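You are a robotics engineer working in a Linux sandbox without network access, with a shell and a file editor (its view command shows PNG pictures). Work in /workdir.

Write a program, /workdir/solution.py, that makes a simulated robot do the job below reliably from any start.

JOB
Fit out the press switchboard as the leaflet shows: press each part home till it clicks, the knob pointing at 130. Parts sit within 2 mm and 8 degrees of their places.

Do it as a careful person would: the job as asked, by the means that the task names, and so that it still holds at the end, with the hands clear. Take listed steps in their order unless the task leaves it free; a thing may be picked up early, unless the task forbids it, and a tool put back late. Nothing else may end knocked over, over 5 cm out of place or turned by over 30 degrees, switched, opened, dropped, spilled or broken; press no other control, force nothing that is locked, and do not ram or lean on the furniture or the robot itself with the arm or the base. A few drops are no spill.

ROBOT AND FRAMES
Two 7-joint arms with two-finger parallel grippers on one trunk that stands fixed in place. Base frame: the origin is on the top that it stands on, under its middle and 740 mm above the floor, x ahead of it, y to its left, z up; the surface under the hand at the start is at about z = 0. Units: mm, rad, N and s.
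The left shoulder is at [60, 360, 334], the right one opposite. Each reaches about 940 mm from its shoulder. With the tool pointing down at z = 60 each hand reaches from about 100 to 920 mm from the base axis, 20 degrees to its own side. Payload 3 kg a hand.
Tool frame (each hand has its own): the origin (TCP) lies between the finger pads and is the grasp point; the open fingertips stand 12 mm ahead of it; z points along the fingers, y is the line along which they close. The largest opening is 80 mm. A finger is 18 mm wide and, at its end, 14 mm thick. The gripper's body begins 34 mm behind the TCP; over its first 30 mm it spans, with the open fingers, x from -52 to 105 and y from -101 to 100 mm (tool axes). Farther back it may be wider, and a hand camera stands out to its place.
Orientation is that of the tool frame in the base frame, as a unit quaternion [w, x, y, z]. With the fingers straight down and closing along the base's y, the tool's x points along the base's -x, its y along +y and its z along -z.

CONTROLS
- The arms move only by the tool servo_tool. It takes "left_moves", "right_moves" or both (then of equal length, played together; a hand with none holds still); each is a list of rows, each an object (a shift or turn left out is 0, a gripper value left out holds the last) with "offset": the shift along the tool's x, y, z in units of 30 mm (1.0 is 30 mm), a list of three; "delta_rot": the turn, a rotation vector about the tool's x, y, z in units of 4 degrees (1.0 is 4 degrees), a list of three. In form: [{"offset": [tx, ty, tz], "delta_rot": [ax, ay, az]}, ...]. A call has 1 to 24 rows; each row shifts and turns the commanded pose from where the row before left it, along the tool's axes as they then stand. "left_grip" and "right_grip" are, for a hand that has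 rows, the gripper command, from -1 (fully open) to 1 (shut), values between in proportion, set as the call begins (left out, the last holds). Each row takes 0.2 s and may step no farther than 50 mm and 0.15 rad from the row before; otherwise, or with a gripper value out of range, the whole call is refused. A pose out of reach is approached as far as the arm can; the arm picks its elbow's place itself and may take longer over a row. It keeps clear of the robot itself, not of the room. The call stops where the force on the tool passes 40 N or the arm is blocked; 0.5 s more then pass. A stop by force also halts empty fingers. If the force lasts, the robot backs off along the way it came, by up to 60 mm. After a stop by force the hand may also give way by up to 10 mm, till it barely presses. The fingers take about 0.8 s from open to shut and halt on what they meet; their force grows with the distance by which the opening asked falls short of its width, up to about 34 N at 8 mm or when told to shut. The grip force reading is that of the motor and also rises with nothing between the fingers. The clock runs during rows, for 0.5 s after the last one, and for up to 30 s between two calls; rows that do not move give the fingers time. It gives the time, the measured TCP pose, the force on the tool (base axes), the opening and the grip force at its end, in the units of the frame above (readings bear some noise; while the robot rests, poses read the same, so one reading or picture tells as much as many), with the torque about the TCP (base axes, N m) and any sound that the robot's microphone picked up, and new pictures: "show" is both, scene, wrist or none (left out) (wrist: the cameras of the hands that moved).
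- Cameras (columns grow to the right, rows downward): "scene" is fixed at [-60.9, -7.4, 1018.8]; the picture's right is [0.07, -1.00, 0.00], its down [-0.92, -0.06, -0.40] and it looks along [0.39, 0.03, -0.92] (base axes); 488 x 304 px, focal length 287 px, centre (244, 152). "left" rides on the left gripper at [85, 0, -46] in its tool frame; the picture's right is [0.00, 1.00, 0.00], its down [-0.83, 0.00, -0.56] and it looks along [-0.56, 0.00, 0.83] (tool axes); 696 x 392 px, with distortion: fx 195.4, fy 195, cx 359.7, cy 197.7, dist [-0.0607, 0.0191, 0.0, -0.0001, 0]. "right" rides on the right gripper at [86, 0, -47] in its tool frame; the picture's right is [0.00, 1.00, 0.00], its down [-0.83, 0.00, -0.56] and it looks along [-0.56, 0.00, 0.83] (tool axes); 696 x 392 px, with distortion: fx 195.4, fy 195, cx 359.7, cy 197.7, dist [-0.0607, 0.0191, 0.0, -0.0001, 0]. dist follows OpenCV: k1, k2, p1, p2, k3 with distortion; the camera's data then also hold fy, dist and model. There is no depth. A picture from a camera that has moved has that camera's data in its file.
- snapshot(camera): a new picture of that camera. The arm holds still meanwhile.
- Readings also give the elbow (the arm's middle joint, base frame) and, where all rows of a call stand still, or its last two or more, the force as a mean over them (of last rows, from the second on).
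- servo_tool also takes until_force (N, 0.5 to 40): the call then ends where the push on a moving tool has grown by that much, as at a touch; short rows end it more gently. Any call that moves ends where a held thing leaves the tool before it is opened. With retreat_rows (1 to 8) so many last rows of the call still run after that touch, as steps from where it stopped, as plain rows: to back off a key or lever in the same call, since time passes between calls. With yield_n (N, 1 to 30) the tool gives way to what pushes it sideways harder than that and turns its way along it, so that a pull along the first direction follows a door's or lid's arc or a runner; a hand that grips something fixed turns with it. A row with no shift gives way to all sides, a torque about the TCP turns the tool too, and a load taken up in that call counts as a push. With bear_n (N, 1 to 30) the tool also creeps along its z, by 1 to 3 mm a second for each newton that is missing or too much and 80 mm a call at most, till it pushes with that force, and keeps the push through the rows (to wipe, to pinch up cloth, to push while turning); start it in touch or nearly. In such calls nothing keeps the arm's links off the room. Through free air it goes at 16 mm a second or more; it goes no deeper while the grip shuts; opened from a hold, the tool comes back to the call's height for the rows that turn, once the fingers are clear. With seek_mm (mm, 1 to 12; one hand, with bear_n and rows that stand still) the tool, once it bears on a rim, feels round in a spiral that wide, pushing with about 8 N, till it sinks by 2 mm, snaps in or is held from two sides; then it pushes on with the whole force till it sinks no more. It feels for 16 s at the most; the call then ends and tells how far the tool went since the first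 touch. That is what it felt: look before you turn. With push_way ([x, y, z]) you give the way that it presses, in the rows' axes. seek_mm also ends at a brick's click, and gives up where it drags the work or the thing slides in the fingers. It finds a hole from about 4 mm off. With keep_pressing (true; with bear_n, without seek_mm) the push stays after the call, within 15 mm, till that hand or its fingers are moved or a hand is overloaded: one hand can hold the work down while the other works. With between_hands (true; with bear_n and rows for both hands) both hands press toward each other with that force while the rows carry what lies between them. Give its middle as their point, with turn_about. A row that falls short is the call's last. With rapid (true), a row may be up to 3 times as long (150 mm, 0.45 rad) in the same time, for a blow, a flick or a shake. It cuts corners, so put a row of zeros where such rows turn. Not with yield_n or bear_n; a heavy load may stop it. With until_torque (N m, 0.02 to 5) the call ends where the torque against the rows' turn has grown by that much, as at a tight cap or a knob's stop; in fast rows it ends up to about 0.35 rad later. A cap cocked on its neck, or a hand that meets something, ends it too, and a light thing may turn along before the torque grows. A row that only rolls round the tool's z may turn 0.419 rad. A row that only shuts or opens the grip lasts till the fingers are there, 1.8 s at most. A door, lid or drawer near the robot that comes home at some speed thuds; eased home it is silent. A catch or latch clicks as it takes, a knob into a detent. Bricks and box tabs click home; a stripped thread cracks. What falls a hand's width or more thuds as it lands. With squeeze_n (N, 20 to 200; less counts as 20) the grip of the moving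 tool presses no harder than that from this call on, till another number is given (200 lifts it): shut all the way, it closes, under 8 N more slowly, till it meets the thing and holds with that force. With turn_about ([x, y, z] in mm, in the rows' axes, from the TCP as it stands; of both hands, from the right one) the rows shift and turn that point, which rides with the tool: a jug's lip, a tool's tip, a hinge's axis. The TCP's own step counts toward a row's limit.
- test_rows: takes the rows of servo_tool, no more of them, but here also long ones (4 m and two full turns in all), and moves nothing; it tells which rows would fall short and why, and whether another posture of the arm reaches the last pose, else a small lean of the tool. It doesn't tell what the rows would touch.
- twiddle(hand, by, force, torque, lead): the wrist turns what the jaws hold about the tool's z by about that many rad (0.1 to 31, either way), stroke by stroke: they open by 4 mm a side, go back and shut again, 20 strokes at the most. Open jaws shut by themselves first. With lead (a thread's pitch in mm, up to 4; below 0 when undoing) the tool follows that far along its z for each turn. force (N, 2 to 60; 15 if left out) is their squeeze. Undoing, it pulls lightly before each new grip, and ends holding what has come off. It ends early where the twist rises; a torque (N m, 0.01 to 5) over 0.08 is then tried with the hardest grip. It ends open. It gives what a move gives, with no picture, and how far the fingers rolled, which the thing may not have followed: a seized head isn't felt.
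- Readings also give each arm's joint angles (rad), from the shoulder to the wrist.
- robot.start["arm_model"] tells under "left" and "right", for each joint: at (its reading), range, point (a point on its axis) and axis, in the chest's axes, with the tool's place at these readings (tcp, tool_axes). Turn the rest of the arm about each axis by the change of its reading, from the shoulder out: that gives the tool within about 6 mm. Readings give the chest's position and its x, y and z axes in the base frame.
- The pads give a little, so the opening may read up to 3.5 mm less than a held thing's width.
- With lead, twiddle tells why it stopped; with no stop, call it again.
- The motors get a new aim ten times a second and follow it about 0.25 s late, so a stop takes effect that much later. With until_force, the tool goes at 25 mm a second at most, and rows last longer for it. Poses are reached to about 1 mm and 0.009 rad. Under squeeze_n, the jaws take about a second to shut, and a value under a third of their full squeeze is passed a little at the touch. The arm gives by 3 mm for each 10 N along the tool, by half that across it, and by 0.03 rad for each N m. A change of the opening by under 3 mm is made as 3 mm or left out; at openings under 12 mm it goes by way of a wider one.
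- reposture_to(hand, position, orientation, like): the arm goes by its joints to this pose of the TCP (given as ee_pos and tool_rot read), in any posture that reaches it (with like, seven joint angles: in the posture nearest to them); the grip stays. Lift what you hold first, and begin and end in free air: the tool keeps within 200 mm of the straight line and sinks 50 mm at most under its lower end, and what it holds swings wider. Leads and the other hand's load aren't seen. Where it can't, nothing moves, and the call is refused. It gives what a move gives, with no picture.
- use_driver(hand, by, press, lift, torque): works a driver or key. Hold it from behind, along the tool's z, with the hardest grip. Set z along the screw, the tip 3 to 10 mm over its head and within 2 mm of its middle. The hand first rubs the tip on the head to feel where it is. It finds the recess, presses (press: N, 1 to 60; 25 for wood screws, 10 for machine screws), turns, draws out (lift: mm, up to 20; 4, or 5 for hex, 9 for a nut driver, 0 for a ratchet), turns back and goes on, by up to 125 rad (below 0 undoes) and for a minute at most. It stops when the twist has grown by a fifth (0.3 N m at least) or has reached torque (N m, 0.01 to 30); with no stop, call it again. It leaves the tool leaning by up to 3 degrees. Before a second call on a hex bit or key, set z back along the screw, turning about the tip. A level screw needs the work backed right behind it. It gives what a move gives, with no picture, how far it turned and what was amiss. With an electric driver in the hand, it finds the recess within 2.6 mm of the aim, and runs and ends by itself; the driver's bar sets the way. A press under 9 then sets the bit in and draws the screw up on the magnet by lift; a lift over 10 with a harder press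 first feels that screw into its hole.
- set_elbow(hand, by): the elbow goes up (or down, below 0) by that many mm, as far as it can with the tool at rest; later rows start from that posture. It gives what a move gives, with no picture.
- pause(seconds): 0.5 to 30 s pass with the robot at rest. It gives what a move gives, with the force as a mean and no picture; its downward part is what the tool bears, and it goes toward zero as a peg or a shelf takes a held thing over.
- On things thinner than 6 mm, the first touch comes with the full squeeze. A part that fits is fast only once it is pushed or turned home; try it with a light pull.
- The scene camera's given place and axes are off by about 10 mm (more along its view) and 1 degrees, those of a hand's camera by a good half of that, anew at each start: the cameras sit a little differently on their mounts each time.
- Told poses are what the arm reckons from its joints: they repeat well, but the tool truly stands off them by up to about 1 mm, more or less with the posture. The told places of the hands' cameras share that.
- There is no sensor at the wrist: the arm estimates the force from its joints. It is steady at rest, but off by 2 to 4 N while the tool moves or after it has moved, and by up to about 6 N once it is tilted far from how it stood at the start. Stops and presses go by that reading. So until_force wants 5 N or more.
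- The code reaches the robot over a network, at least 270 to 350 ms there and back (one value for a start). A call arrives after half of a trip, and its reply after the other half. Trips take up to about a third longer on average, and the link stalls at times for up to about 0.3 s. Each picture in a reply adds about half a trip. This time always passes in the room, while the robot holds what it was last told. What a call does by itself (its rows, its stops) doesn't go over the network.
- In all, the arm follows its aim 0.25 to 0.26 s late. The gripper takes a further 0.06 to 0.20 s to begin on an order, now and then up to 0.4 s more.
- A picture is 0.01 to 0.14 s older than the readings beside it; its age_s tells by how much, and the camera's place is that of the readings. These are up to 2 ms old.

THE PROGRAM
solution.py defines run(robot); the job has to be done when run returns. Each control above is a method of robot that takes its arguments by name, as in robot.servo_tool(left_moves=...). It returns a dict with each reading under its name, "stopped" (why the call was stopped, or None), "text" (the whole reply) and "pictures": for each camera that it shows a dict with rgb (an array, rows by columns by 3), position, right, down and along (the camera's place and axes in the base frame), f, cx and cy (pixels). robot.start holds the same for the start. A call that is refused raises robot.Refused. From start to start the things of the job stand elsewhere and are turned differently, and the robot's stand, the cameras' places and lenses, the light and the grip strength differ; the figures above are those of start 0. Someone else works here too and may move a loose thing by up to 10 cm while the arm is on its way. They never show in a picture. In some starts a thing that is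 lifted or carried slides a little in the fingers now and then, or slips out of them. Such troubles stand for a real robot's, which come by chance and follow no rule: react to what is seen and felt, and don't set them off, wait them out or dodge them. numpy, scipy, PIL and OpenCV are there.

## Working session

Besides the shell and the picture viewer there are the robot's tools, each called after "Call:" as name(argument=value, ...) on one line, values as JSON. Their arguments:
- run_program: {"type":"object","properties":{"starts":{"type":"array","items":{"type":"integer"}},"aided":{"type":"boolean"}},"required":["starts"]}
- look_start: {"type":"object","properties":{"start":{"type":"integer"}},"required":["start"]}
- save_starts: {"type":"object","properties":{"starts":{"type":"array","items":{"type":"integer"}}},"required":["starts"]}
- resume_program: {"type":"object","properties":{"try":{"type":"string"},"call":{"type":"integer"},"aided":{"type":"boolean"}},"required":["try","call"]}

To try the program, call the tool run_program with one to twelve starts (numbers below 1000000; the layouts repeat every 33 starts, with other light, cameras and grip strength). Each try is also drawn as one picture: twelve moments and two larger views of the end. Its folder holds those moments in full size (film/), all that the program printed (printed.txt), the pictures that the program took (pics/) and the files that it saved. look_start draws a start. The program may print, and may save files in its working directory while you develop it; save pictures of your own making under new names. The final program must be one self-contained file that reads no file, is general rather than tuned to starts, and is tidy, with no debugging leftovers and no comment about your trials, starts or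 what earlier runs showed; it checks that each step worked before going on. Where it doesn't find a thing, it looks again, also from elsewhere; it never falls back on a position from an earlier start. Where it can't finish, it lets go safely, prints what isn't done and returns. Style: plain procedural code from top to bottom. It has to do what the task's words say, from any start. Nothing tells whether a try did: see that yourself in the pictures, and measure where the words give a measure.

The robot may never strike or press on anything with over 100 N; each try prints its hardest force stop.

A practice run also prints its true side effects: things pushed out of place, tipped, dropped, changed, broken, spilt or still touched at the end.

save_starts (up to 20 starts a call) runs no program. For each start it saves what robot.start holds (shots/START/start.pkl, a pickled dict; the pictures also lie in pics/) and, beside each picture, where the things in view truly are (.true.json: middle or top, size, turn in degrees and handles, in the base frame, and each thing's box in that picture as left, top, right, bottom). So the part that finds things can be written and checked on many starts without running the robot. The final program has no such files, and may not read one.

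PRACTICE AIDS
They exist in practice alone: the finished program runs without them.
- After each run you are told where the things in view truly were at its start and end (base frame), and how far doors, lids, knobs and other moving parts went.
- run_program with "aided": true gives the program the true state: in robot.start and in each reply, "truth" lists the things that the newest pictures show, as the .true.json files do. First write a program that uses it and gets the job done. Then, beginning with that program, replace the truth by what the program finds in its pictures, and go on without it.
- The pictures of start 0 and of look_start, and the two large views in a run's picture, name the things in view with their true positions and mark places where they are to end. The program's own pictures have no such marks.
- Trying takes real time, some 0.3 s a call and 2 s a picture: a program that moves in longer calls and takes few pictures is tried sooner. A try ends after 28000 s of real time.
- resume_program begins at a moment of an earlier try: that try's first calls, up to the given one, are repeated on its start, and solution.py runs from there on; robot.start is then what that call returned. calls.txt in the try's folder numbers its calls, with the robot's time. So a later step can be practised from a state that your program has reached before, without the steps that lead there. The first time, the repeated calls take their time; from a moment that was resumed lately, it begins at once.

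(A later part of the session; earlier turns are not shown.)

```bash
cd /workdir; cat dev/p3_arm.py
```

```text
# ---------------------------------------------------------------- the arms' geometry

SHOULDER = {"left": np.array([60.0, 360.0, 334.0]), "right": np.array([60.0, -360.0, 334.0])}
SENSE = {"left": np.array([-1, 1, -1, 1, -1, 1, -1.0]), "right": np.ones(7)}
UPPER_ARM, FOREARM, WRIST = np.array([82.5, 0, 316]), np.array([-82.5, 0, 384]), np.array([-88.0, 0, 207])
JOINT_LOW = np.array([-2.862, -1.728, -2.862, 0.105, -2.862, -0.576, -3.648])
JOINT_HIGH = np.array([2.862, 1.728, 2.862, 3.037, 2.862, 2.6, 2.077])
PARKED = np.array([-1.1, -0.65, 0.0, 2.4, 0.0, 1.39, -0.8])
CAMERA = pose([85, 0, -46], np.array([[0, 1, 0], [-0.8266, 0, -0.5628], [-0.5628, 0, 0.8266]]).T)

# Balls (x, y, z, radius) that cover the links, each in the frame that it rides on.
LINK_BALLS = [np.array(balls, float) for balls in (
    [[-85, 0, -290, 91], [-10, 0, -280, 91], [0, 0, -190, 66], [0, 0, -110, 64]],
    [[0, -60, -10, 66], [0, 60, 0, 66], [0, 0, 0, 62]],
    [[0, 15, 85, 62], [0, 0, 165, 60], [20, 15, 240, 62], [82, 52, 316, 60], [82, -52, 316, 60]],
    [[-65, -15, 75, 62], [-82, 0, 160, 58]],
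    [[0, 45, -160, 48], [0, 80, -85, 42], [0, 70, 0, 56], [0, 0, 0, 56]],
    [[-88, 0, -20, 52], [-88, 0, 25, 48], [-88, 0, 65, 46]],
    [[0, y, z, 30] for y in (-78, -39, 0, 39, 78) for z in (-58, -98)]
    + [[0, 65, -142, 30], [-32, 0, -66, 26], [88, 0, -64, 25], [50, 0, -86, 12]]
    + [[0, y, z, 15] for y in (-52, -18, 18, 52) for z in (-22, 0)])]
RADII = np.concatenate([balls[:, 3] for balls in LINK_BALLS])
LINK_OF = np.concatenate([[i] * len(balls) for i, balls in enumerate(LINK_BALLS)])
WRIST_BALL = np.nonzero(LINK_OF == 4)[0][-1]
SELF_PAIRS = np.nonzero(LINK_OF[None] >= LINK_OF[:, None] + np.where(LINK_OF[:, None] < 2, 3, 4))


def hand_points(width):
    """Points on the two fingers, opened to this width, and on the rest of the hand, in the tool frame."""
    sections = [(12, 7, 0, 13), (9.5, 9, 0, 14), (2, 9, 0, 14), (-6, 9, 0, 15), (-15, 10, 9, 21), (-25, 10.5, 12, 26),
                (-34, 10.5, 2, 26)]
    fingers = np.vstack([lattice((-x, 0, x), side * (width / 2 + np.linspace(inner, outer, 3)), [z])
                         for z, x, inner, outer in sections for side in (-1, 1)])
    along = np.linspace(-102, 102, 17)
    ring = np.linspace(0, 2 * np.pi, 12, endpoint=False)
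    body = np.vstack([
        lattice((-17, 0, 17), along, [-34]), lattice((-20, 20), along, (-42, -58, -75, -92, -110)),
        lattice((-52, -42, -33), (-17, -6, 6, 17), [-46]), lattice([-52], (-17, -6, 6, 17), (-58, -70, -83)),
        carry(pose([88, 0, -63], CAMERA[:3, :3]), lattice((-15, 0, 15), (-13, 0, 13), (-13, 0, 13))),
        [[35, 0, -88], [50, 0, -82], [65, 0, -76]],
        np.column_stack([44 * np.cos(ring), 44 * np.sin(ring), np.full(12, -116)])])
    return fingers, body


def link_frames(hand, joints):
    """Places and axes of the links, from the foot to the tool, for postures (n, 7)."""
    q = np.atleast_2d(joints) * SENSE[hand]
    shoulder = np.broadcast_to(SHOULDER[hand], (len(q), 3))
    first = about(2, q[:, 0])
    upper = first @ about(1, q[:, 1]) @ about(2, q[:, 2])
    elbow = shoulder + upper @ UPPER_ARM
    fore = upper @ about(1, q[:, 3])
    wrist = elbow + fore @ FOREARM
    fifth = fore @ about(2, q[:, 4])
    sixth = fifth @ about(1, q[:, 5])
    return [(shoulder, np.broadcast_to(np.eye(3), first.shape)), (shoulder, first), (shoulder, upper), (elbow, fore),
            (wrist, fifth), (wrist, sixth), (wrist + sixth @ WRIST, sixth @ about(2, q[:, 6]))]


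def tool_pose(hand, joints):
    place, rot = link_frames(hand, joints)[-1]
    return pose(place[0], rot[0])


def ball_places(hand, joints):
    return np.concatenate([place[:, None] + balls[:, :3] @ rot.transpose(0, 2, 1)
                           for (place, rot), balls in zip(link_frames(hand, joints), LINK_BALLS)], 1)


def postures(hand, tool, steps=72):
    """All postures that reach a tool pose, for a row of angles of the last joint."""
    q7 = np.linspace(JOINT_LOW[6] + 0.08, JOINT_HIGH[6] - 0.08, steps) * SENSE[hand][6]
    sixth = tool[:3, :3] @ about(2, -q7)
    reach = tool[:3, 3] - sixth @ WRIST - SHOULDER[hand]
    a, b = np.linalg.norm(UPPER_ARM), np.linalg.norm(FOREARM)
    cos_bend = ((reach ** 2).sum(1) - a * a - b * b) / (2 * a * b)
    q4 = np.arccos(np.clip(cos_bend, -1, 1)) + np.arctan2(82.5, 316) + np.arctan2(82.5, 384)
    in_fore = about(1, -q4) @ UPPER_ARM + FOREARM
    in_sixth = np.einsum("nji,nj->ni", sixth, reach)
    sin5 = -in_sixth[:, 1] / in_fore[:, 0]
    valid = (np.abs(cos_bend) < 1) & (np.abs(sin5) < 1)
    q4, q7, sixth, in_fore, in_sixth, sin5 = (v[valid] for v in (q4, q7, sixth, in_fore, in_sixth, sin5))
    found = []
    for q5 in (np.arcsin(sin5), np.pi - np.arcsin(sin5)):
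        q6 = np.arctan2(in_fore[:, 0] * np.cos(q5), in_fore[:, 2]) - np.arctan2(in_sixth[:, 0], in_sixth[:, 2])
        upper = sixth @ about(1, -q6) @ about(2, -q5) @ about(1, -q4)
        for s in (1, -1):
            found.append(np.column_stack([
                np.arctan2(s * upper[:, 1, 2], s * upper[:, 0, 2]), s * np.arccos(np.clip(upper[:, 2, 2], -1, 1)),
                np.arctan2(s * upper[:, 2, 1], -s * upper[:, 2, 0]), q4, q5, q6, q7]))
    q = np.vstack(found) * SENSE[hand]
    q[:, :6] = (q[:, :6] + np.pi) % (2 * np.pi) - np.pi
    return q[np.all((q > JOINT_LOW + 0.05) & (q < JOINT_HIGH - 0.05), axis=1)]


def joints_of(job, hand):
    return np.array(job["now"][hand + "_joint angles"])


def other(hand):
    return HANDS[1 - HANDS.index(hand)]


def room_left(hand, joints, blocks, other_joints, links=7):
    """Least distance of the arm's first links from the room, and the room that the arm has from the robot itself."""
    balls = ball_places(hand, joints).astype(np.float32)
    moving = (LINK_OF > 1) & (LINK_OF < links)
    to_room = clearance(balls[:, moving], blocks, RADII[moving])
    i, j = SELF_PAIRS
    to_self = (np.linalg.norm(balls[:, i] - balls[:, j], axis=2) - RADII[i] - RADII[j]).min(1)
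    others = ball_places(other(hand), other_joints)[0].astype(np.float32)
    squares = (balls ** 2).sum(2)[:, :, None] + (others ** 2).sum(1) - 2 * balls @ others.T
    to_other = (np.sqrt(np.maximum(squares, 0)) - RADII[:, None] - RADII - 25 * (LINK_OF > 0)).min((1, 2))
    wrist = balls[:, WRIST_BALL]
    to_shoulder, to_trunk = np.linalg.norm(wrist - SHOULDER[other(hand)], axis=1), np.linalg.norm(wrist[:, :2], axis=1)
    return to_room, np.min([to_self - 10, to_other - 15, to_shoulder - 262, to_trunk - 195], axis=0)


def off_feet(tools):
    """At which of some tool poses the hand keeps clear of both arms' feet."""
    balls, clear = LINK_BALLS[-1], np.ones(len(tools), bool)
    for shoulder in SHOULDER.values():
        near = np.linalg.norm((tools[:, :3, 3] - shoulder)[:, :2], axis=1) < 280
        places = balls[:, :3] @ tools[near, :3, :3].transpose(0, 2, 1) + tools[near, None, :3, 3] - shoulder
        for *middle, radius in LINK_BALLS[0]:
            clear[near] &= np.all(np.linalg.norm(places - middle, axis=2) - balls[:, 3] > radius + 22, axis=1)
    return clear


def strain(hand, joints, blocks):
    """How awkward postures are: near limits, stretched, elbow low or close to something. Infinite if unsafe."""
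    to_room, to_robot = room_left(hand, joints, blocks, PARKED, links=6)
    margin = np.minimum(joints - JOINT_LOW, JOINT_HIGH - joints)
    frames = link_frames(hand, joints)
    cost = (np.maximum(0, 1 - margin / 0.35) ** 2).sum(1) * 2 + np.maximum(0, 1.2 - joints[:, 3]) * 3
    cost += np.maximum(0, 560 - frames[3][0][:, 2]) / 200 + joints ** 2 @ [0.1, 0, 0.1, 0, 0.05, 0, 0]
    cost += np.maximum(0, 0.4 - joints[:, 5]) * 3
    across = -np.sign(SHOULDER[hand][1]) * frames[4][0][:, 1]
    cost += np.maximum(0, across - 120) / 70 + np.maximum(0, 45 - to_room) / 25 + np.maximum(0, 45 - to_robot) / 25
    return np.where((to_room > 12) & (to_robot > 12), cost, np.inf)


def rated_postures(hand, tools, blocks):
    """The postures at the first of some nearby tool poses from which the rest can be reached, and their strain."""
    costs = later = None
    for tool in tools[::-1]:
        q = postures(hand, tool)
        own = strain(hand, q, blocks) if len(q) else np.zeros(0)
        if later is not None:
            change = np.abs(q[:, None] - later[None]).max(2)
            onward = np.where(change < 0.7, costs + np.maximum(0, change - 0.3) * 3, np.inf)
            own = np.maximum(own, onward.min(1, initial=np.inf))
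        costs, later = own[np.isfinite(own)], q[np.isfinite(own)]
        if not len(later):
            break
    return later, costs


def best_posture(hand, tools, blocks, near=PARKED, pull=0.25):
    """The easiest of those postures, drawn toward a given one, and its cost; None if there is none."""
    q, costs = rated_postures(hand, tools, blocks)
    costs = costs + pull * np.linalg.norm(q - near, axis=1)
    return (q[costs.argmin()], costs.min()) if len(q) else (None, np.inf)


# ---------------------------------------------------------------- moving

def measured(job, hand):
    w, x, y, z = job["now"][hand + "_tool_rot"]
    return pose(job["now"][hand + "_ee_pos"] + job["shift"][hand], Rotation.from_quat([x, y, z, w]).as_matrix())


def opening(job, hand):
    return job["now"][hand + "_gripper_width"]


def let_slip(job, hand):
    """Whether a part that the hand had taken has left it."""
    return bool(job["held"][hand]) and opening(job, hand) < 0.3 * job["held"][hand]


def note_reply(job, hand, reply, aim):
    """Keep a reply and the pose that the hand is now told to hold; True if it got there."""
    job["now"] = reply
    if reply.get("heard"):
        job["heard"].append(str(reply["heard"]))
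        log(job, "    heard", reply["heard"], __import__("sys")._getframe(2).f_code.co_name, __import__("sys")._getframe(3).f_code.co_name)  # DEV
    distance, angle = gap(aim, measured(job, hand))
    arrived = not reply["stopped"] and distance < 4 and angle < 0.04
    job["aim"][hand] = aim if arrived else measured(job, hand)
    return arrived


def rows_through(job, hand, tools):
    steps = [inverse(a) @ b for a, b in zip([job["aim"][hand], *tools], tools)]
    return {hand + "_moves": [{"offset": (step[:3, 3] / 30).tolist(),
                               "delta_rot": (np.degrees(turn_vector(step[:3, :3])) / 4).tolist()} for step in steps]}


def line_to(job, hand, goal, step):
    """Poses on the straight line from the tool's to a goal, about step mm apart."""
    start = job["aim"][hand]
    distance, angle = gap(start, goal)
    count = int(np.clip(np.ceil(max(distance / step, angle / 0.1)), 1, 24))
    change = np.append(goal[:3, 3] - start[:3, 3], turn_vector(goal[:3, :3] @ start[:3, :3].T))
    return [nudged(start, change * (k + 1) / count, start[:3, 3]) for k in range(count)]


def follow(job, hand, tools, **options):
    """Take the tool through some poses, one a row; True if it got to the last."""
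    return note_reply(job, hand, job["robot"].servo_tool(**rows_through(job, hand, tools), **options), tools[-1])


def move(job, hand, goal, step=20.0, **options):
    return follow(job, hand, line_to(job, hand, goal, step), **options)


def in_reach(job, hand, goal):
    """Whether the arm itself reckons that it can go straight to a goal."""
    reply = job["robot"].test_rows(**rows_through(job, hand, line_to(job, hand, goal, 10)))
    if "fall short" in reply["text"]: log(job, "out of reach", hand, np.round(joints_of(job, hand), 2).tolist(), goal[:3, 3], reply["text"][:150])  # DEV
    return "fall short" not in reply["text"]


def hold_still(job, hand, rows=1, **options):
    return note_reply(job, hand, job["robot"].servo_tool(**{hand + "_moves": [{}] * rows}, **options), job["aim"][hand])


def set_opening(job, hand, width, **options):
    hold_still(job, hand, **{hand + "_grip": float(np.clip(1 - width / 40, -1, 1))}, **options)


def ways_free(job, hand, starts, ends, blocks):
    """Which straight ways through the joints keep clear, or as clear as their ends let them.

    A held part also stays low and over the bench.
    """
    share = np.linspace(0, 1, int(np.abs(ends - starts).max() / 0.09) + 3)
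    q = (starts[:, None] * (1 - share[:, None]) + ends[:, None] * share[:, None]).reshape(-1, 7)
    rooms = list(room_left(hand, q, blocks, joints_of(job, other(hand))))
    if job["held"][hand]:
        place, rot = link_frames(hand, q)[-1]
        on_board = carry(inverse(job["board"]), place)
        rooms += [clearance((place + rot[:, :, 2] * 10)[:, None], blocks, 40.0),
                  np.minimum(on_board - [-330, -480, 0], [300, 700, 450] - on_board).min(1)]
    free, slope = np.ones(len(starts), bool), 20 * np.maximum(np.abs(ends - starts).max(1, keepdims=True) - 0.5, 0)
    for room, wanted in zip(rooms, (30, 18, 15, 0)):
        room = room.reshape(len(starts), -1)
        easing = np.minimum(room[:, :1] + slope * share, room[:, -1:] + slope * (1 - share)) - 4
        free &= np.all(room >= np.minimum(wanted, easing), axis=1)
    return free


def shortened(job, hand, path, blocks):
    """A row of postures without those that can be left out; the first is dropped too."""
    if len(path) < 2:
        return []
    free = ways_free(job, hand, np.tile(path[0], (len(path) - 1, 1)), np.array(path[1:]), blocks)
    farthest = np.nonzero(free)[0].max(initial=0) + 1
    return [path[farthest]] + shortened(job, hand, path[farthest:], blocks)


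def find_path(job, hand, start, goal, blocks):
    """Postures to go through, the goal last, found by growing trees from both ends; None if there is no way."""
    random, trees = np.random.default_rng(0), ([[start]], [[goal]])
    easy, tried = np.array([0, -0.1, 0, 2.0, 0, 1.1, 0]), set()
    for spread in np.linspace(0.1, 0.7, 10):
        pairs = sorted(set(itertools.product(*(range(len(tree)) for tree in trees))) - tried,
                       key=lambda pair: np.linalg.norm(trees[0][pair[0]][-1] - trees[1][pair[1]][-1]))[:40]
        tried.update(pairs)
        joined = [trees[0][i] + trees[1][j][::-1] for i, j in pairs]
        ends = np.array([(trees[0][i][-1], trees[1][j][-1]) for i, j in pairs]).reshape(-1, 2, 7)
        free = ways_free(job, hand, ends[:, 0], ends[:, 1], blocks) if pairs else []
        if np.any(free):
            path = min(itertools.compress(joined, free), key=lambda p: np.linalg.norm(np.diff(p, axis=0), axis=1).sum())
            return shortened(job, hand, path, blocks)
        for tree in trees:
            share, lift = random.uniform(0, 1, (2, 50, 1))
            via = start * (1 - share) + goal * share
            via += (easy - via) * lift * [0.3, 1, 0.6, 1, 0.6, 1, 0] + random.normal(0, spread, via.shape)
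            tips = np.array([branch[-1] for branch in tree])
            distances, nearest = cKDTree(tips).query(via)
            via = tips[nearest] + (via - tips[nearest]) * np.minimum(1, 1.2 / distances)[:, None]
            via = np.clip(via, JOINT_LOW + 0.15, JOINT_HIGH - 0.15)
            to_room, to_robot = room_left(hand, via, blocks, joints_of(job, other(hand)))
            good = (to_room > 35) & (to_robot > 20) & ways_free(job, hand, tips[nearest], via, blocks)
            tree += [tree[k] + [q] for k, q in zip(nearest[good], via[good])]
    return None


def level_path(job, hand, start, goal, blocks):
    """Postures, the goal last, that carry the tool low and in short steps round the arm's foot; None if there are none."""
    ends, rots = link_frames(hand, np.array([start, goal]))[-1]
    count = int(max(np.linalg.norm(ends[1] - ends[0]) / 110, np.abs(goal - start).max() / 0.55)) + 2
    first, last = (ends - SHOULDER[hand]) @ [1, 1j, 0]
    for lift, (bulge, droop) in itertools.product((15, 35, 60, 90, 130), ((0, 0), (0.25, 0), (0.25, 0.6))):
        paths, costs = start[None, None], np.zeros(1)
        for share in np.arange(1, count) / count:
            place = first * (last / first) ** share * (1 + bulge * np.sin(np.pi * share))
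            place = SHOULDER[hand] * [1, 1, 0] + [place.real, place.imag, ends[:, 2].max() + lift]
            rot = tool_pose(hand, start + (goal - start) * share)[:3, :3]
            ahead = rots[0, :, 2] * (1 - share) + rots[1, :, 2] * share - droop * UP
            options = postures(hand, pose(place, Rotation.align_vectors([ahead], [rot[:, 2]])[0].as_matrix() @ rot))
            to_room, to_robot = room_left(hand, options, blocks, PARKED) if len(options) else (0, 0)
            options = options[(to_room > 25) & (to_robot > 15)].reshape(-1, 7)
            if not len(options):
                break
            totals = costs + ((options[:, None] - paths[:, -1]) ** 2).sum(2)
            paths, costs = np.concatenate([paths[totals.argmin(1)], options[:, None]], 1), totals.min(1)
        else:
            path = np.vstack([paths[(costs + ((paths[:, -1] - goal) ** 2).sum(1)).argmin()], goal])
            if np.abs(np.diff(path, axis=0)).max() < 1.9 and ways_free(job, hand, path[:-1], path[1:], blocks).all():
                return list(path[1:])
    return None


def glide(job, hand, joints, tool):
    """The tool's way of a move by the joints, gone in rows; given up where the elbow comes near something."""
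    start = joints_of(job, hand)
    postures_on_way = np.linspace(start, joints, int(np.abs(joints - start) @ [20, 20, 15, 15, 8, 8, 8]) + 2)[1:]
    tools = [tool_pose(hand, q) for q in postures_on_way[:-1]] + [tool]
    for first in range(0, len(tools), 12):
        arrived = follow(job, hand, tools[first:first + 12])
        if not arrived or room_left(hand, joints_of(job, hand), obstacles(job), PARKED, links=5)[0] < 20:
            log(job, "glide failed", hand, job["now"]["stopped"], brief(measured(job, hand), tools[min(first + 11, len(tools) - 1)]))  # DEV
            return False
    return True


def swing(job, hand, joints, tool):
    """One move by the joints, halved while the tool would stray far from a straight line."""
    start = joints_of(job, hand)
    places = link_frames(hand, np.linspace(start, joints, 9))[-1][0]
    stray = np.linalg.norm(places - np.linspace(places[0], places[-1], 9), axis=1).max()
    if stray > 150 or places[:, 2].min() < min(places[0, 2], places[-1, 2]) - 35:
        middle = (start + joints) / 2
        if not swing(job, hand, middle, tool_pose(hand, middle)):
            return False
    x, y, z, w = Rotation.from_matrix(tool[:3, :3]).as_quat().tolist()
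    try:
        reply = job["robot"].reposture_to(hand=hand, position=(tool[:3, 3] - job["shift"][hand]).tolist(),
                                          orientation=[w, x, y, z], like=joints.tolist())
    except job["robot"].Refused:
        log(job, "refused", hand, np.round(start, 2).tolist(), np.round(joints, 2).tolist(), __import__("sys").exc_info()[1])  # DEV
        return glide(job, hand, joints, tool)
    if reply["stopped"]:  # DEV
        log(job, "swing stopped", hand, np.round(joints, 2), reply[hand + "_joint angles"], reply["stopped"])  # DEV
    return note_reply(job, hand, reply, tool)


def travel(job, hand, joints, tool=None):
    """Bring the arm to a posture through free air, the other arm parked first; True if it got there."""
    if joints is not PARKED and np.abs(joints_of(job, other(hand)) - PARKED).max() > 0.4:
        travel(job, other(hand), PARKED)
    way = job, hand, joints_of(job, hand), joints, airspace(job)
    path = job["held"][hand] and level_path(*way) or find_path(*way)
    if job["held"][hand]: log(job, "  carry", level_path(*way) is not None, path and [tool_pose(hand, q)[:3, 3].round().tolist() for q in path])  # DEV
    if path is None:
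        log(job, "no path", hand, np.round(joints_of(job, hand), 2).tolist(), np.round(joints, 2).tolist())  # DEV
        return False
    tools = [tool_pose(hand, q) for q in path[:-1]] + [tool_pose(hand, joints) if tool is None else tool]
    for q, at in zip(path, tools):
        before = joints_of(job, hand)
        if not swing(job, hand, q, at):
            if job["now"]["stopped"] and not let_slip(job, hand):
                swing(job, hand, before, tool_pose(hand, before))
            return False
    return True


def viewpoints(job, hand, eye, target, blocks):
    """Ways to hold the camera at eye with the target in view and clear of the fingers, the easiest first."""
    ahead = unit(np.asarray(target, float) - eye)
    base = unit(np.cross(ahead, [0.3, 1, 0.1]))
    found = []
    for roll in np.arange(12) * np.pi / 6:
        right = turn(ahead * roll) @ base
        for nod in (0.05, 0.4):
            camera = pose(eye, np.column_stack([right, np.cross(ahead, right), ahead]) @ about(0, -nod))
            tool = camera @ inverse(CAMERA)
            tool[:3, :3] = turn(turn_vector(tool[:3, :3]))
            hand_balls = LINK_BALLS[-1]
            if clearance(carry(tool, hand_balls[:, :3]), blocks, hand_balls[:, 3]) < 22:
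                continue
            joints, cost = best_posture(hand, [tool], blocks, joints_of(job, hand))
            if joints is not None:
                found.append((cost + nod, joints, tool))
    return sorted(found, key=lambda way: way[0])
```

```bash
cd /workdir; cat dev/p1_geom.py dev/p2_models.py dev/devtools.py
```

```text
"""Fit out the press switchboard: two fuse carriers, relay, timer, two lamps, knob and cover.

The hand cameras are calibrated on the switchboard. Then, in the leaflet's order, each part is located by
fitting its shape to pictures, taken in a grip that lets it be turned upright, measured again in the hand,
felt into its socket, pressed home and checked. A part that no grip can bring there is first laid down anew.
Lengths are in mm, angles in rad, poses are 4 x 4 matrices.
"""
import functools
import itertools

import cv2
import numpy as np
from scipy.spatial import ConvexHull, cKDTree
from scipy.spatial.transform import Rotation

HANDS = ("left", "right")
UP = np.array([0.0, 0.0, 1.0])


# ---------------------------------------------------------------- poses

def unit(v):
    v = np.asarray(v, float)
    return v / np.maximum(np.linalg.norm(v, axis=-1, keepdims=True), 1e-12)


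def turn(vector):
    return Rotation.from_rotvec(vector).as_matrix()


def turn_vector(rot):
    return Rotation.from_matrix(rot).as_rotvec()


def about(axis, angle):
    """Turns about x (0), y (1) or z (2), for one angle or an array of them."""
    c, s = np.cos(angle), np.sin(angle)
    i, j = (axis + 1) % 3, (axis + 2) % 3
    rot = np.zeros(np.shape(angle) + (3, 3))
    rot[..., axis, axis] = 1
    rot[..., i, i], rot[..., i, j], rot[..., j, i], rot[..., j, j] = c, -s, s, c
    return rot


def pose(position=(0, 0, 0), rot=None):
    out = np.eye(4)
    out[:3, 3] = position
    if rot is not None:
        out[:3, :3] = rot
    return out


def inverse(a):
    return pose(-a[:3, :3].T @ a[:3, 3], a[:3, :3].T)


def carry(a, points):
    return np.asarray(points, float) @ a[:3, :3].T + a[:3, 3]


def shifted(a, by):
    return pose(a[:3, 3] + by, a[:3, :3])


def nudged(frame, change, centre):
    """A pose after a shift and a turn about a centre, both given in the base axes."""
    rot = turn(change[3:])
    return pose(centre + rot @ (frame[:3, 3] - centre) + change[:3], rot @ frame[:3, :3])


def gap(a, b):
    """Distance and angle between two poses."""
    return np.linalg.norm(a[:3, 3] - b[:3, 3]), np.linalg.norm(turn_vector(a[:3, :3].T @ b[:3, :3]))


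def lattice(*axes):
    return np.array(list(itertools.product(*axes)), float)


def block(low, high, frame=None):
    """A box-shaped obstacle: its pose and half sizes."""
    low, high = np.array(low, float), np.array(high, float)
    middle = pose((low + high) / 2)
    return (middle if frame is None else frame @ middle), (high - low) / 2


def clearance(points, blocks, radii=0.0, far=60.0):
    """For point sets (..., n, 3), the least distance of each set from the blocks, up to far."""
    flat = points.reshape(-1, 3).astype(np.float32)
    reach = far + np.max(radii)
    least = np.full(len(flat), reach, np.float32)
    low, high = flat.min(0) - reach, flat.max(0) + reach
    for frame, half in blocks:
        span = np.abs(frame[:3, :3]) @ half
        if np.any(frame[:3, 3] - span > high) or np.any(frame[:3, 3] + span < low):
            continue
        local = frame[:3, :3].T.astype(np.float32) @ flat.T
        local -= (frame[:3, 3] @ frame[:3, :3]).astype(np.float32)[:, None]
        over = np.abs(local) - half.astype(np.float32)[:, None]
        inside = np.minimum(over.max(0), 0)
        np.maximum(over, 0, out=over)
        np.minimum(least, np.sqrt((over * over).sum(0)) + inside, out=least)
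    return np.minimum((least.reshape(points.shape[:-1]) - radii).min(-1), far)


# ---------------------------------------------------------------- shapes

def solid(points, colour):
    """A convex solid of one colour."""
    hull = ConvexHull(points)
    points = np.asarray(points, float)[hull.vertices]
    middle = (points.min(0) + points.max(0)) / 2
    return {"points": points, "planes": np.unique(hull.equations.round(5), axis=0), "colour": colour,
            "middle": middle, "radius": np.linalg.norm(points - middle, axis=1).max()}


def box(x, y, z0, z1, colour, at=(0, 0), edge=0.0):
    """A box of x by y between two heights, its edges rounded by edge."""
    core = lattice((edge - x / 2, x / 2 - edge), (edge - y / 2, y / 2 - edge), (z0 + edge, z1 - edge))
    bulge = unit([way for way in lattice(*[(-1, 0, 1)] * 3) if way.any()]) * edge * 1.03
    return solid((core[:, None] + bulge).reshape(-1, 3) + [*at, 0], colour)


def prism(outline, z0, z1, colour, at=(0, 0)):
    return solid([[x + at[0], y + at[1], z] for x, y in outline for z in (z0, z1)], colour)


def lathe(profile, colour, at=(0, 0), sides=24):
    """A round solid from (diameter, height) pairs."""
    angles = np.arange(sides) * 2 * np.pi / sides
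    grow = 2 / (1 + np.cos(np.pi / sides))
    return solid([[at[0] + grow * d / 2 * np.cos(a), at[1] + grow * d / 2 * np.sin(a), z]
                  for d, z in profile for a in angles], colour)


def bevelled(x, y, cut=3.5):
    return [(sx * (x / 2 - a), sy * (y / 2 - cut + a)) for sx in (-1, 1) for sy in (-1, 1) for a in (0, cut)]


def pins(places):
    return [lathe([(3.6, 0), (3.6, -10), (2.4, -11)], "brass", at, 8) for at in places]


def lamp(colour):
    return [lathe([(22, 0), (20.3, 13.5), (18, 16.5), (13, 18)], colour), lathe([(12.2, 0), (12.2, -9.5), (10, -11)], "brass")]


# Each part in its own frame: the origin on the face that it sits on, the axes those of the switchboard.
RELAY_PINS, TIMER_PINS = [(10, 8), (10, -8), (-10, 0)], [(12, 13), (12, -13), (-12, 6), (-12, -6)]
SHAPES = {
    "fuse": [box(60, 24, 0, 8, "white", edge=1.5), box(44, 14.4, 5, 26, "white", edge=2.5)]
    + [box(9.6, 2.2, -11, 0, "brass", (x, 0), 0.6) for x in (-19, 19)],
    "relay": [box(36, 30, 0, 42, "orange", edge=2), prism([(10.5, 0), (-8.5, 9), (-8.5, -9)], 41.5, 42.4, "white"),
              box(0.7, 24, 15, 27, "label", (-17.9, 0))] + pins(RELAY_PINS),
    "timer": [box(44, 44, 0, 56, "blue", edge=2), lathe([(33, 55.5), (33, 56.3)], "white"),
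              prism([(15.7, 0), (-0.8, 2.9), (-0.8, -2.9)], 56, 56.5, "red"), box(0.7, 36, 22, 34, "label", (-21.9, 0))]
    + pins(TIMER_PINS),
    "red lamp": lamp("red"),
    "green lamp": lamp("green"),
    "knob": [lathe([(32, 0.2), (32, 12), (30, 18.5), (28, 19.7)], "black"), lathe([(27, 19), (27, 20)], "face"),
             lathe([(31, 0), (31, 1)], "face"), box(11.7, 2.6, 19, 20.3, "white", (7.8, 0)),
             lathe([(6.6, -0.1), (6.6, 1)], "hole", sides=12)],
    "cover": [box(29, 59, 0, 22, "yellow", edge=0.6), box(23, 53, -0.1, 0, "hollow")]}
ROUND = ("red lamp", "green lamp", "knob")
HULLS = {kind: solid(np.vstack([shape["points"] for shape in shapes]), None) for kind, shapes in SHAPES.items()}
# How each part shows from afar: its hue, the height of its middle and its area.
LOOKS = {"fuse": ("grey", 21, 1150), "relay": ("orange", 25, 1650), "timer": ("blue", 34, 2400),
         "red lamp": ("red", 18, 350), "green lamp": ("green", 18, 400), "knob": ("grey", 17, 520),
         "cover": ("yellow", 23, 1900)}
# The directions, in a part's own frame, that point down when it lies on a flat top.
SIDES = [(1, 0, 0), (-1, 0, 0), (0, 1, 0), (0, -1, 0)]
RESTS = {"fuse": [(0, 0.961, 0.276), (0, -0.961, 0.276), (0, 0, 1)], "relay": SIDES + [(0, 0, 1)],
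         "timer": SIDES + [(0, 0, 1), (0, 0, -1)], "red lamp": [(0.998, 0, 0.07), (0, 0, 1)],
         "green lamp": [(0.998, 0, 0.07), (0, 0, 1)], "knob": [(1, 0, 0), (0, 0, 1), (0, 0, -1)],
         "cover": SIDES + [(0, 0, 1), (0, 0, -1)]}

# The switchboard's frame lies on the table under its middle. The seats stand in the leaflet's order.
SEATS = [("fuse", (40, 62, 66)), ("fuse", (40, 112, 66)), ("relay", (45, -10, 66)), ("timer", (45, -92, 66)),
         ("red lamp", (-48, 112, 65)), ("green lamp", (-48, 62, 65)), ("knob", (-52, -10, 55)),
         ("cover", (-52, -92, 52))]
MAT_TOP, STAND_TOP, PANEL_TOP, SOCKET_TOP = 12.0, 26.0, 52.0, 66.0
STANDS = [(36, 30, (60, 300)), (44, 44, (60, 210)), (64, 26, (-55, 205)), (64, 26, (-55, 270)),
          (24, 24, (-65, -200)), (24, 24, (-65, -260))]
SLOTS = [(40 + x, y) for y in (62, 112) for x in (-19, 19)]
HOLES = [(45 + x, y - 10) for x, y in RELAY_PINS] + [(45 + x, y - 92) for x, y in TIMER_PINS]
PANEL = box(190, 280, MAT_TOP - 1, PANEL_TOP, "panel", edge=3)
FITTINGS = ([prism(bevelled(68, 28), PANEL_TOP, SOCKET_TOP, "white", (40, y)) for y in (62, 112)]
            + [prism(bevelled(42, 36), PANEL_TOP, SOCKET_TOP, "brown", (45, -10)),
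               prism(bevelled(50, 50), PANEL_TOP, SOCKET_TOP, "brown", (45, -92)),
               box(21.5, 50, PANEL_TOP, 66, "white", (-52, -92), 1),
               lathe([(6, PANEL_TOP), (6, 64.5)], "brass", (-52, -10))]
            + [lathe([(24, PANEL_TOP), (24, 65)], "panel", (-48, y)) for y in (62, 112)])
MARKS = ([box(10.5, 3, 65.5, 66.1, "hole", at) for at in SLOTS]
         + [lathe([(4, 65.5), (4, 66.1)], "hole", at, 10) for at in HOLES]
         + [lathe([(13.6, 64.5), (13.6, 65.4)], "hole", (-48, y)) for y in (62, 112)]
         + [lathe([(15.6, PANEL_TOP), (15.6, 54.2)], "brass", (-52, -10))]
         + [lathe([(8.2, 66), (8.2, 67.6)], "brass", (-52, y - 92), 12) for y in (-16, 0, 16)])
SWITCHBOARD = [PANEL] + FITTINGS + MARKS
UNDERLAY = [box(280, 760, 0, MAT_TOP, "mat")] + [box(x, y, MAT_TOP, STAND_TOP, "wood", at) for x, y, at in STANDS]
LEAFLET = solid(carry(pose([165, 0, 0], about(1, np.radians(27))), lattice((0, 5), (-480, 60), (0, 300))), "label")
TRAY = (-158, 490, 0), (188, 835, 41)
SHORTS = [((190, 205, 0), (380, 245, 48)), ((150, 242, 0), (380, 290, 74)), ((147, 285, 0), (380, 350, 90)),
          ((166, 345, 0), (380, 405, 96)), ((198, 345, 0), (380, 465, 120))]


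def middle_of(kind, at):
    return carry(at, HULLS[kind]["middle"])


def rest_ways(kind, down):
    """The part's resting directions; those of a round part turned toward a given one."""
    spin = about(2, np.arctan2(down[1], down[0]) if kind in ROUND else 0.0)
    return unit(RESTS[kind]) @ spin.T


def on_panel(board, place, margin=0):
    return np.all(np.abs(carry(inverse(board), place)[:2]) - margin < [95, 140])


def ground_under(board, place):
    local = carry(inverse(board), place)
    height = PANEL_TOP if on_panel(board, place) else MAT_TOP * np.all(np.abs(local[:2]) < [140, 380])
    return carry(board, [local[0], local[1], height])[2]


def laid(kind, rot, down, place, ground):
    """The pose nearest to rot in which a direction of the part points down, its middle over a place on the ground."""
    rot = Rotation.align_vectors([-UP], [rot @ down])[0].as_matrix() @ rot
    origin = place - rot @ HULLS[kind]["middle"]
    return pose([origin[0], origin[1], ground + (HULLS[kind]["points"] @ down).max()], rot)


def bounds(shape, frame):
    return block(shape["points"].min(0), shape["points"].max(0), frame)


def part_blocks(kind, at):
    return [bounds(shape, at) for shape in SHAPES[kind] if np.ptp(shape["points"], axis=0).min() > 1.5]


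def obstacles(job, without=None, give=0):
    """Blocks for the bench, the camera's post, the wall with its shelf and all that stands on the bench.

    The shorts and the leaflet, whose outlines are rough, may be taken to give way by some mm.
    """
    blocks = [block([-300, -1500, -60], [900, 1500, 0]), block([-110, -45, 0], [85, 45, 120]),
              block([-200, -25, 0], [10, 35, 1100])]
    if job["board"] is None:
        return blocks + [block([150, -1500, 0], [900, 1500, 130]), block([540, -1500, 0], [900, 1500, 270]),
                         block([670, -1500, 0], [900, 1500, 900]), block([360, -1500, 665], [900, 1500, 900])]
    board = job["board"]
    blocks += [block([355, -1500, 0], [500, 1500, 1200], board), block([50, -510, 665], [400, 510, 1000], board),
               block([-900, -1500, 0], [500, -1150, 1200], board)]
    bracket = board @ pose([150, 0, 667], about(1, np.radians(35)))
    blocks += [block([0, y - 30, -10], [280, y + 30, 100], bracket) for y in (-378, 378)]
    blocks += [bounds(shape, board) for shape in UNDERLAY + [PANEL] + FITTINGS]
    leaflet = board @ pose([142 + min(give, 22), 0, 0], about(1, np.radians(27)))
    blocks += [block([0, -480, 0], [60, 60, 300], leaflet), block(*TRAY, board)]
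    blocks += [block(np.add(low, [give, 0, 0]), high - give * UP, board) for low, high in SHORTS]
    for part in job["parts"]:
        if part is not without and part["pose"] is not None:
            blocks += part_blocks(part["kind"], part["pose"])
    return blocks


def airspace(job):
    """The obstacles for moves through the air: also a layer in which a loose part might lie anywhere."""
    return obstacles(job) + [block([-300, -1500, -60], [900, 1500, 75])]


import pickle, time as _time  # DEV
np.set_printoptions(precision=1, suppress=True, linewidth=170)  # DEV
NAMES = {'fuse': 'fuse', 'relay': 'relay', 'timer': 'timer', 'red lamp': 'red pilot', 'green lamp': 'green pilot', 'knob': 'knob', 'cover': 'cover'}  # DEV
def log(job, *words):  # DEV
    with open("log.txt", "a") as f: print("[%.0f|%.0f|v%d]" % (job["now"]["time"], _time.process_time(), job.get("count", 0)), *words, file=f)  # DEV
def keep_view(job, view):  # DEV
    job["count"] = job.get("count", 0) + 1  # DEV
    with open("views.pkl", "ab") as f: pickle.dump(({**view, "rgb": view["rgb"].astype(np.uint8)}, {k: job[k] for k in ("board", "mount", "shift", "held", "now", "aim", "camera to tool", "to do")} | {"parts": [{k: v for k, v in p.items() if k != "views"} for p in job["parts"]], "now": {k: v for k, v in job["now"].items() if k != "pictures"}}), f)  # DEV
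def brief(a, b):  # DEV
    return "%s %s" % (a[:3, 3] - b[:3, 3], np.degrees(turn_vector(a[:3, :3] @ b[:3, :3].T)))  # DEV
def describe(job, w):  # DEV
    f = lambda t: '%s%.0f' % ('c' if t[2, 0] < 0 else 'b', np.degrees(np.arccos(-t[2, 2]))) if t is not None else '-'  # DEV
    if not w: return "none"  # DEV
    if "shift" in w: return "%s pushing %s cost %.1f %s z %.0f" % (w["hand"], w["shift"], w["cost"], f(w["pick"]), w["pick"][2, 3])  # DEV
    b = w['target'] @ w['grasp']['tool']  # DEV
    s = '%s w%.0f cost %.1f %s>%s az%.0f' % (w['hand'], w['grasp']['width'], w['cost'], f(w['pick']), f(b), np.degrees(np.arctan2(-b[1, 2], -b[0, 2])))  # DEV
    return s + (' lay %s %s THEN %s' % (carry(inverse(job['board']), w['target'][:3, 3]).round(), -w['target'][2, :3], describe(job, w['onward'])) if 'onward' in w else '')  # DEV
```

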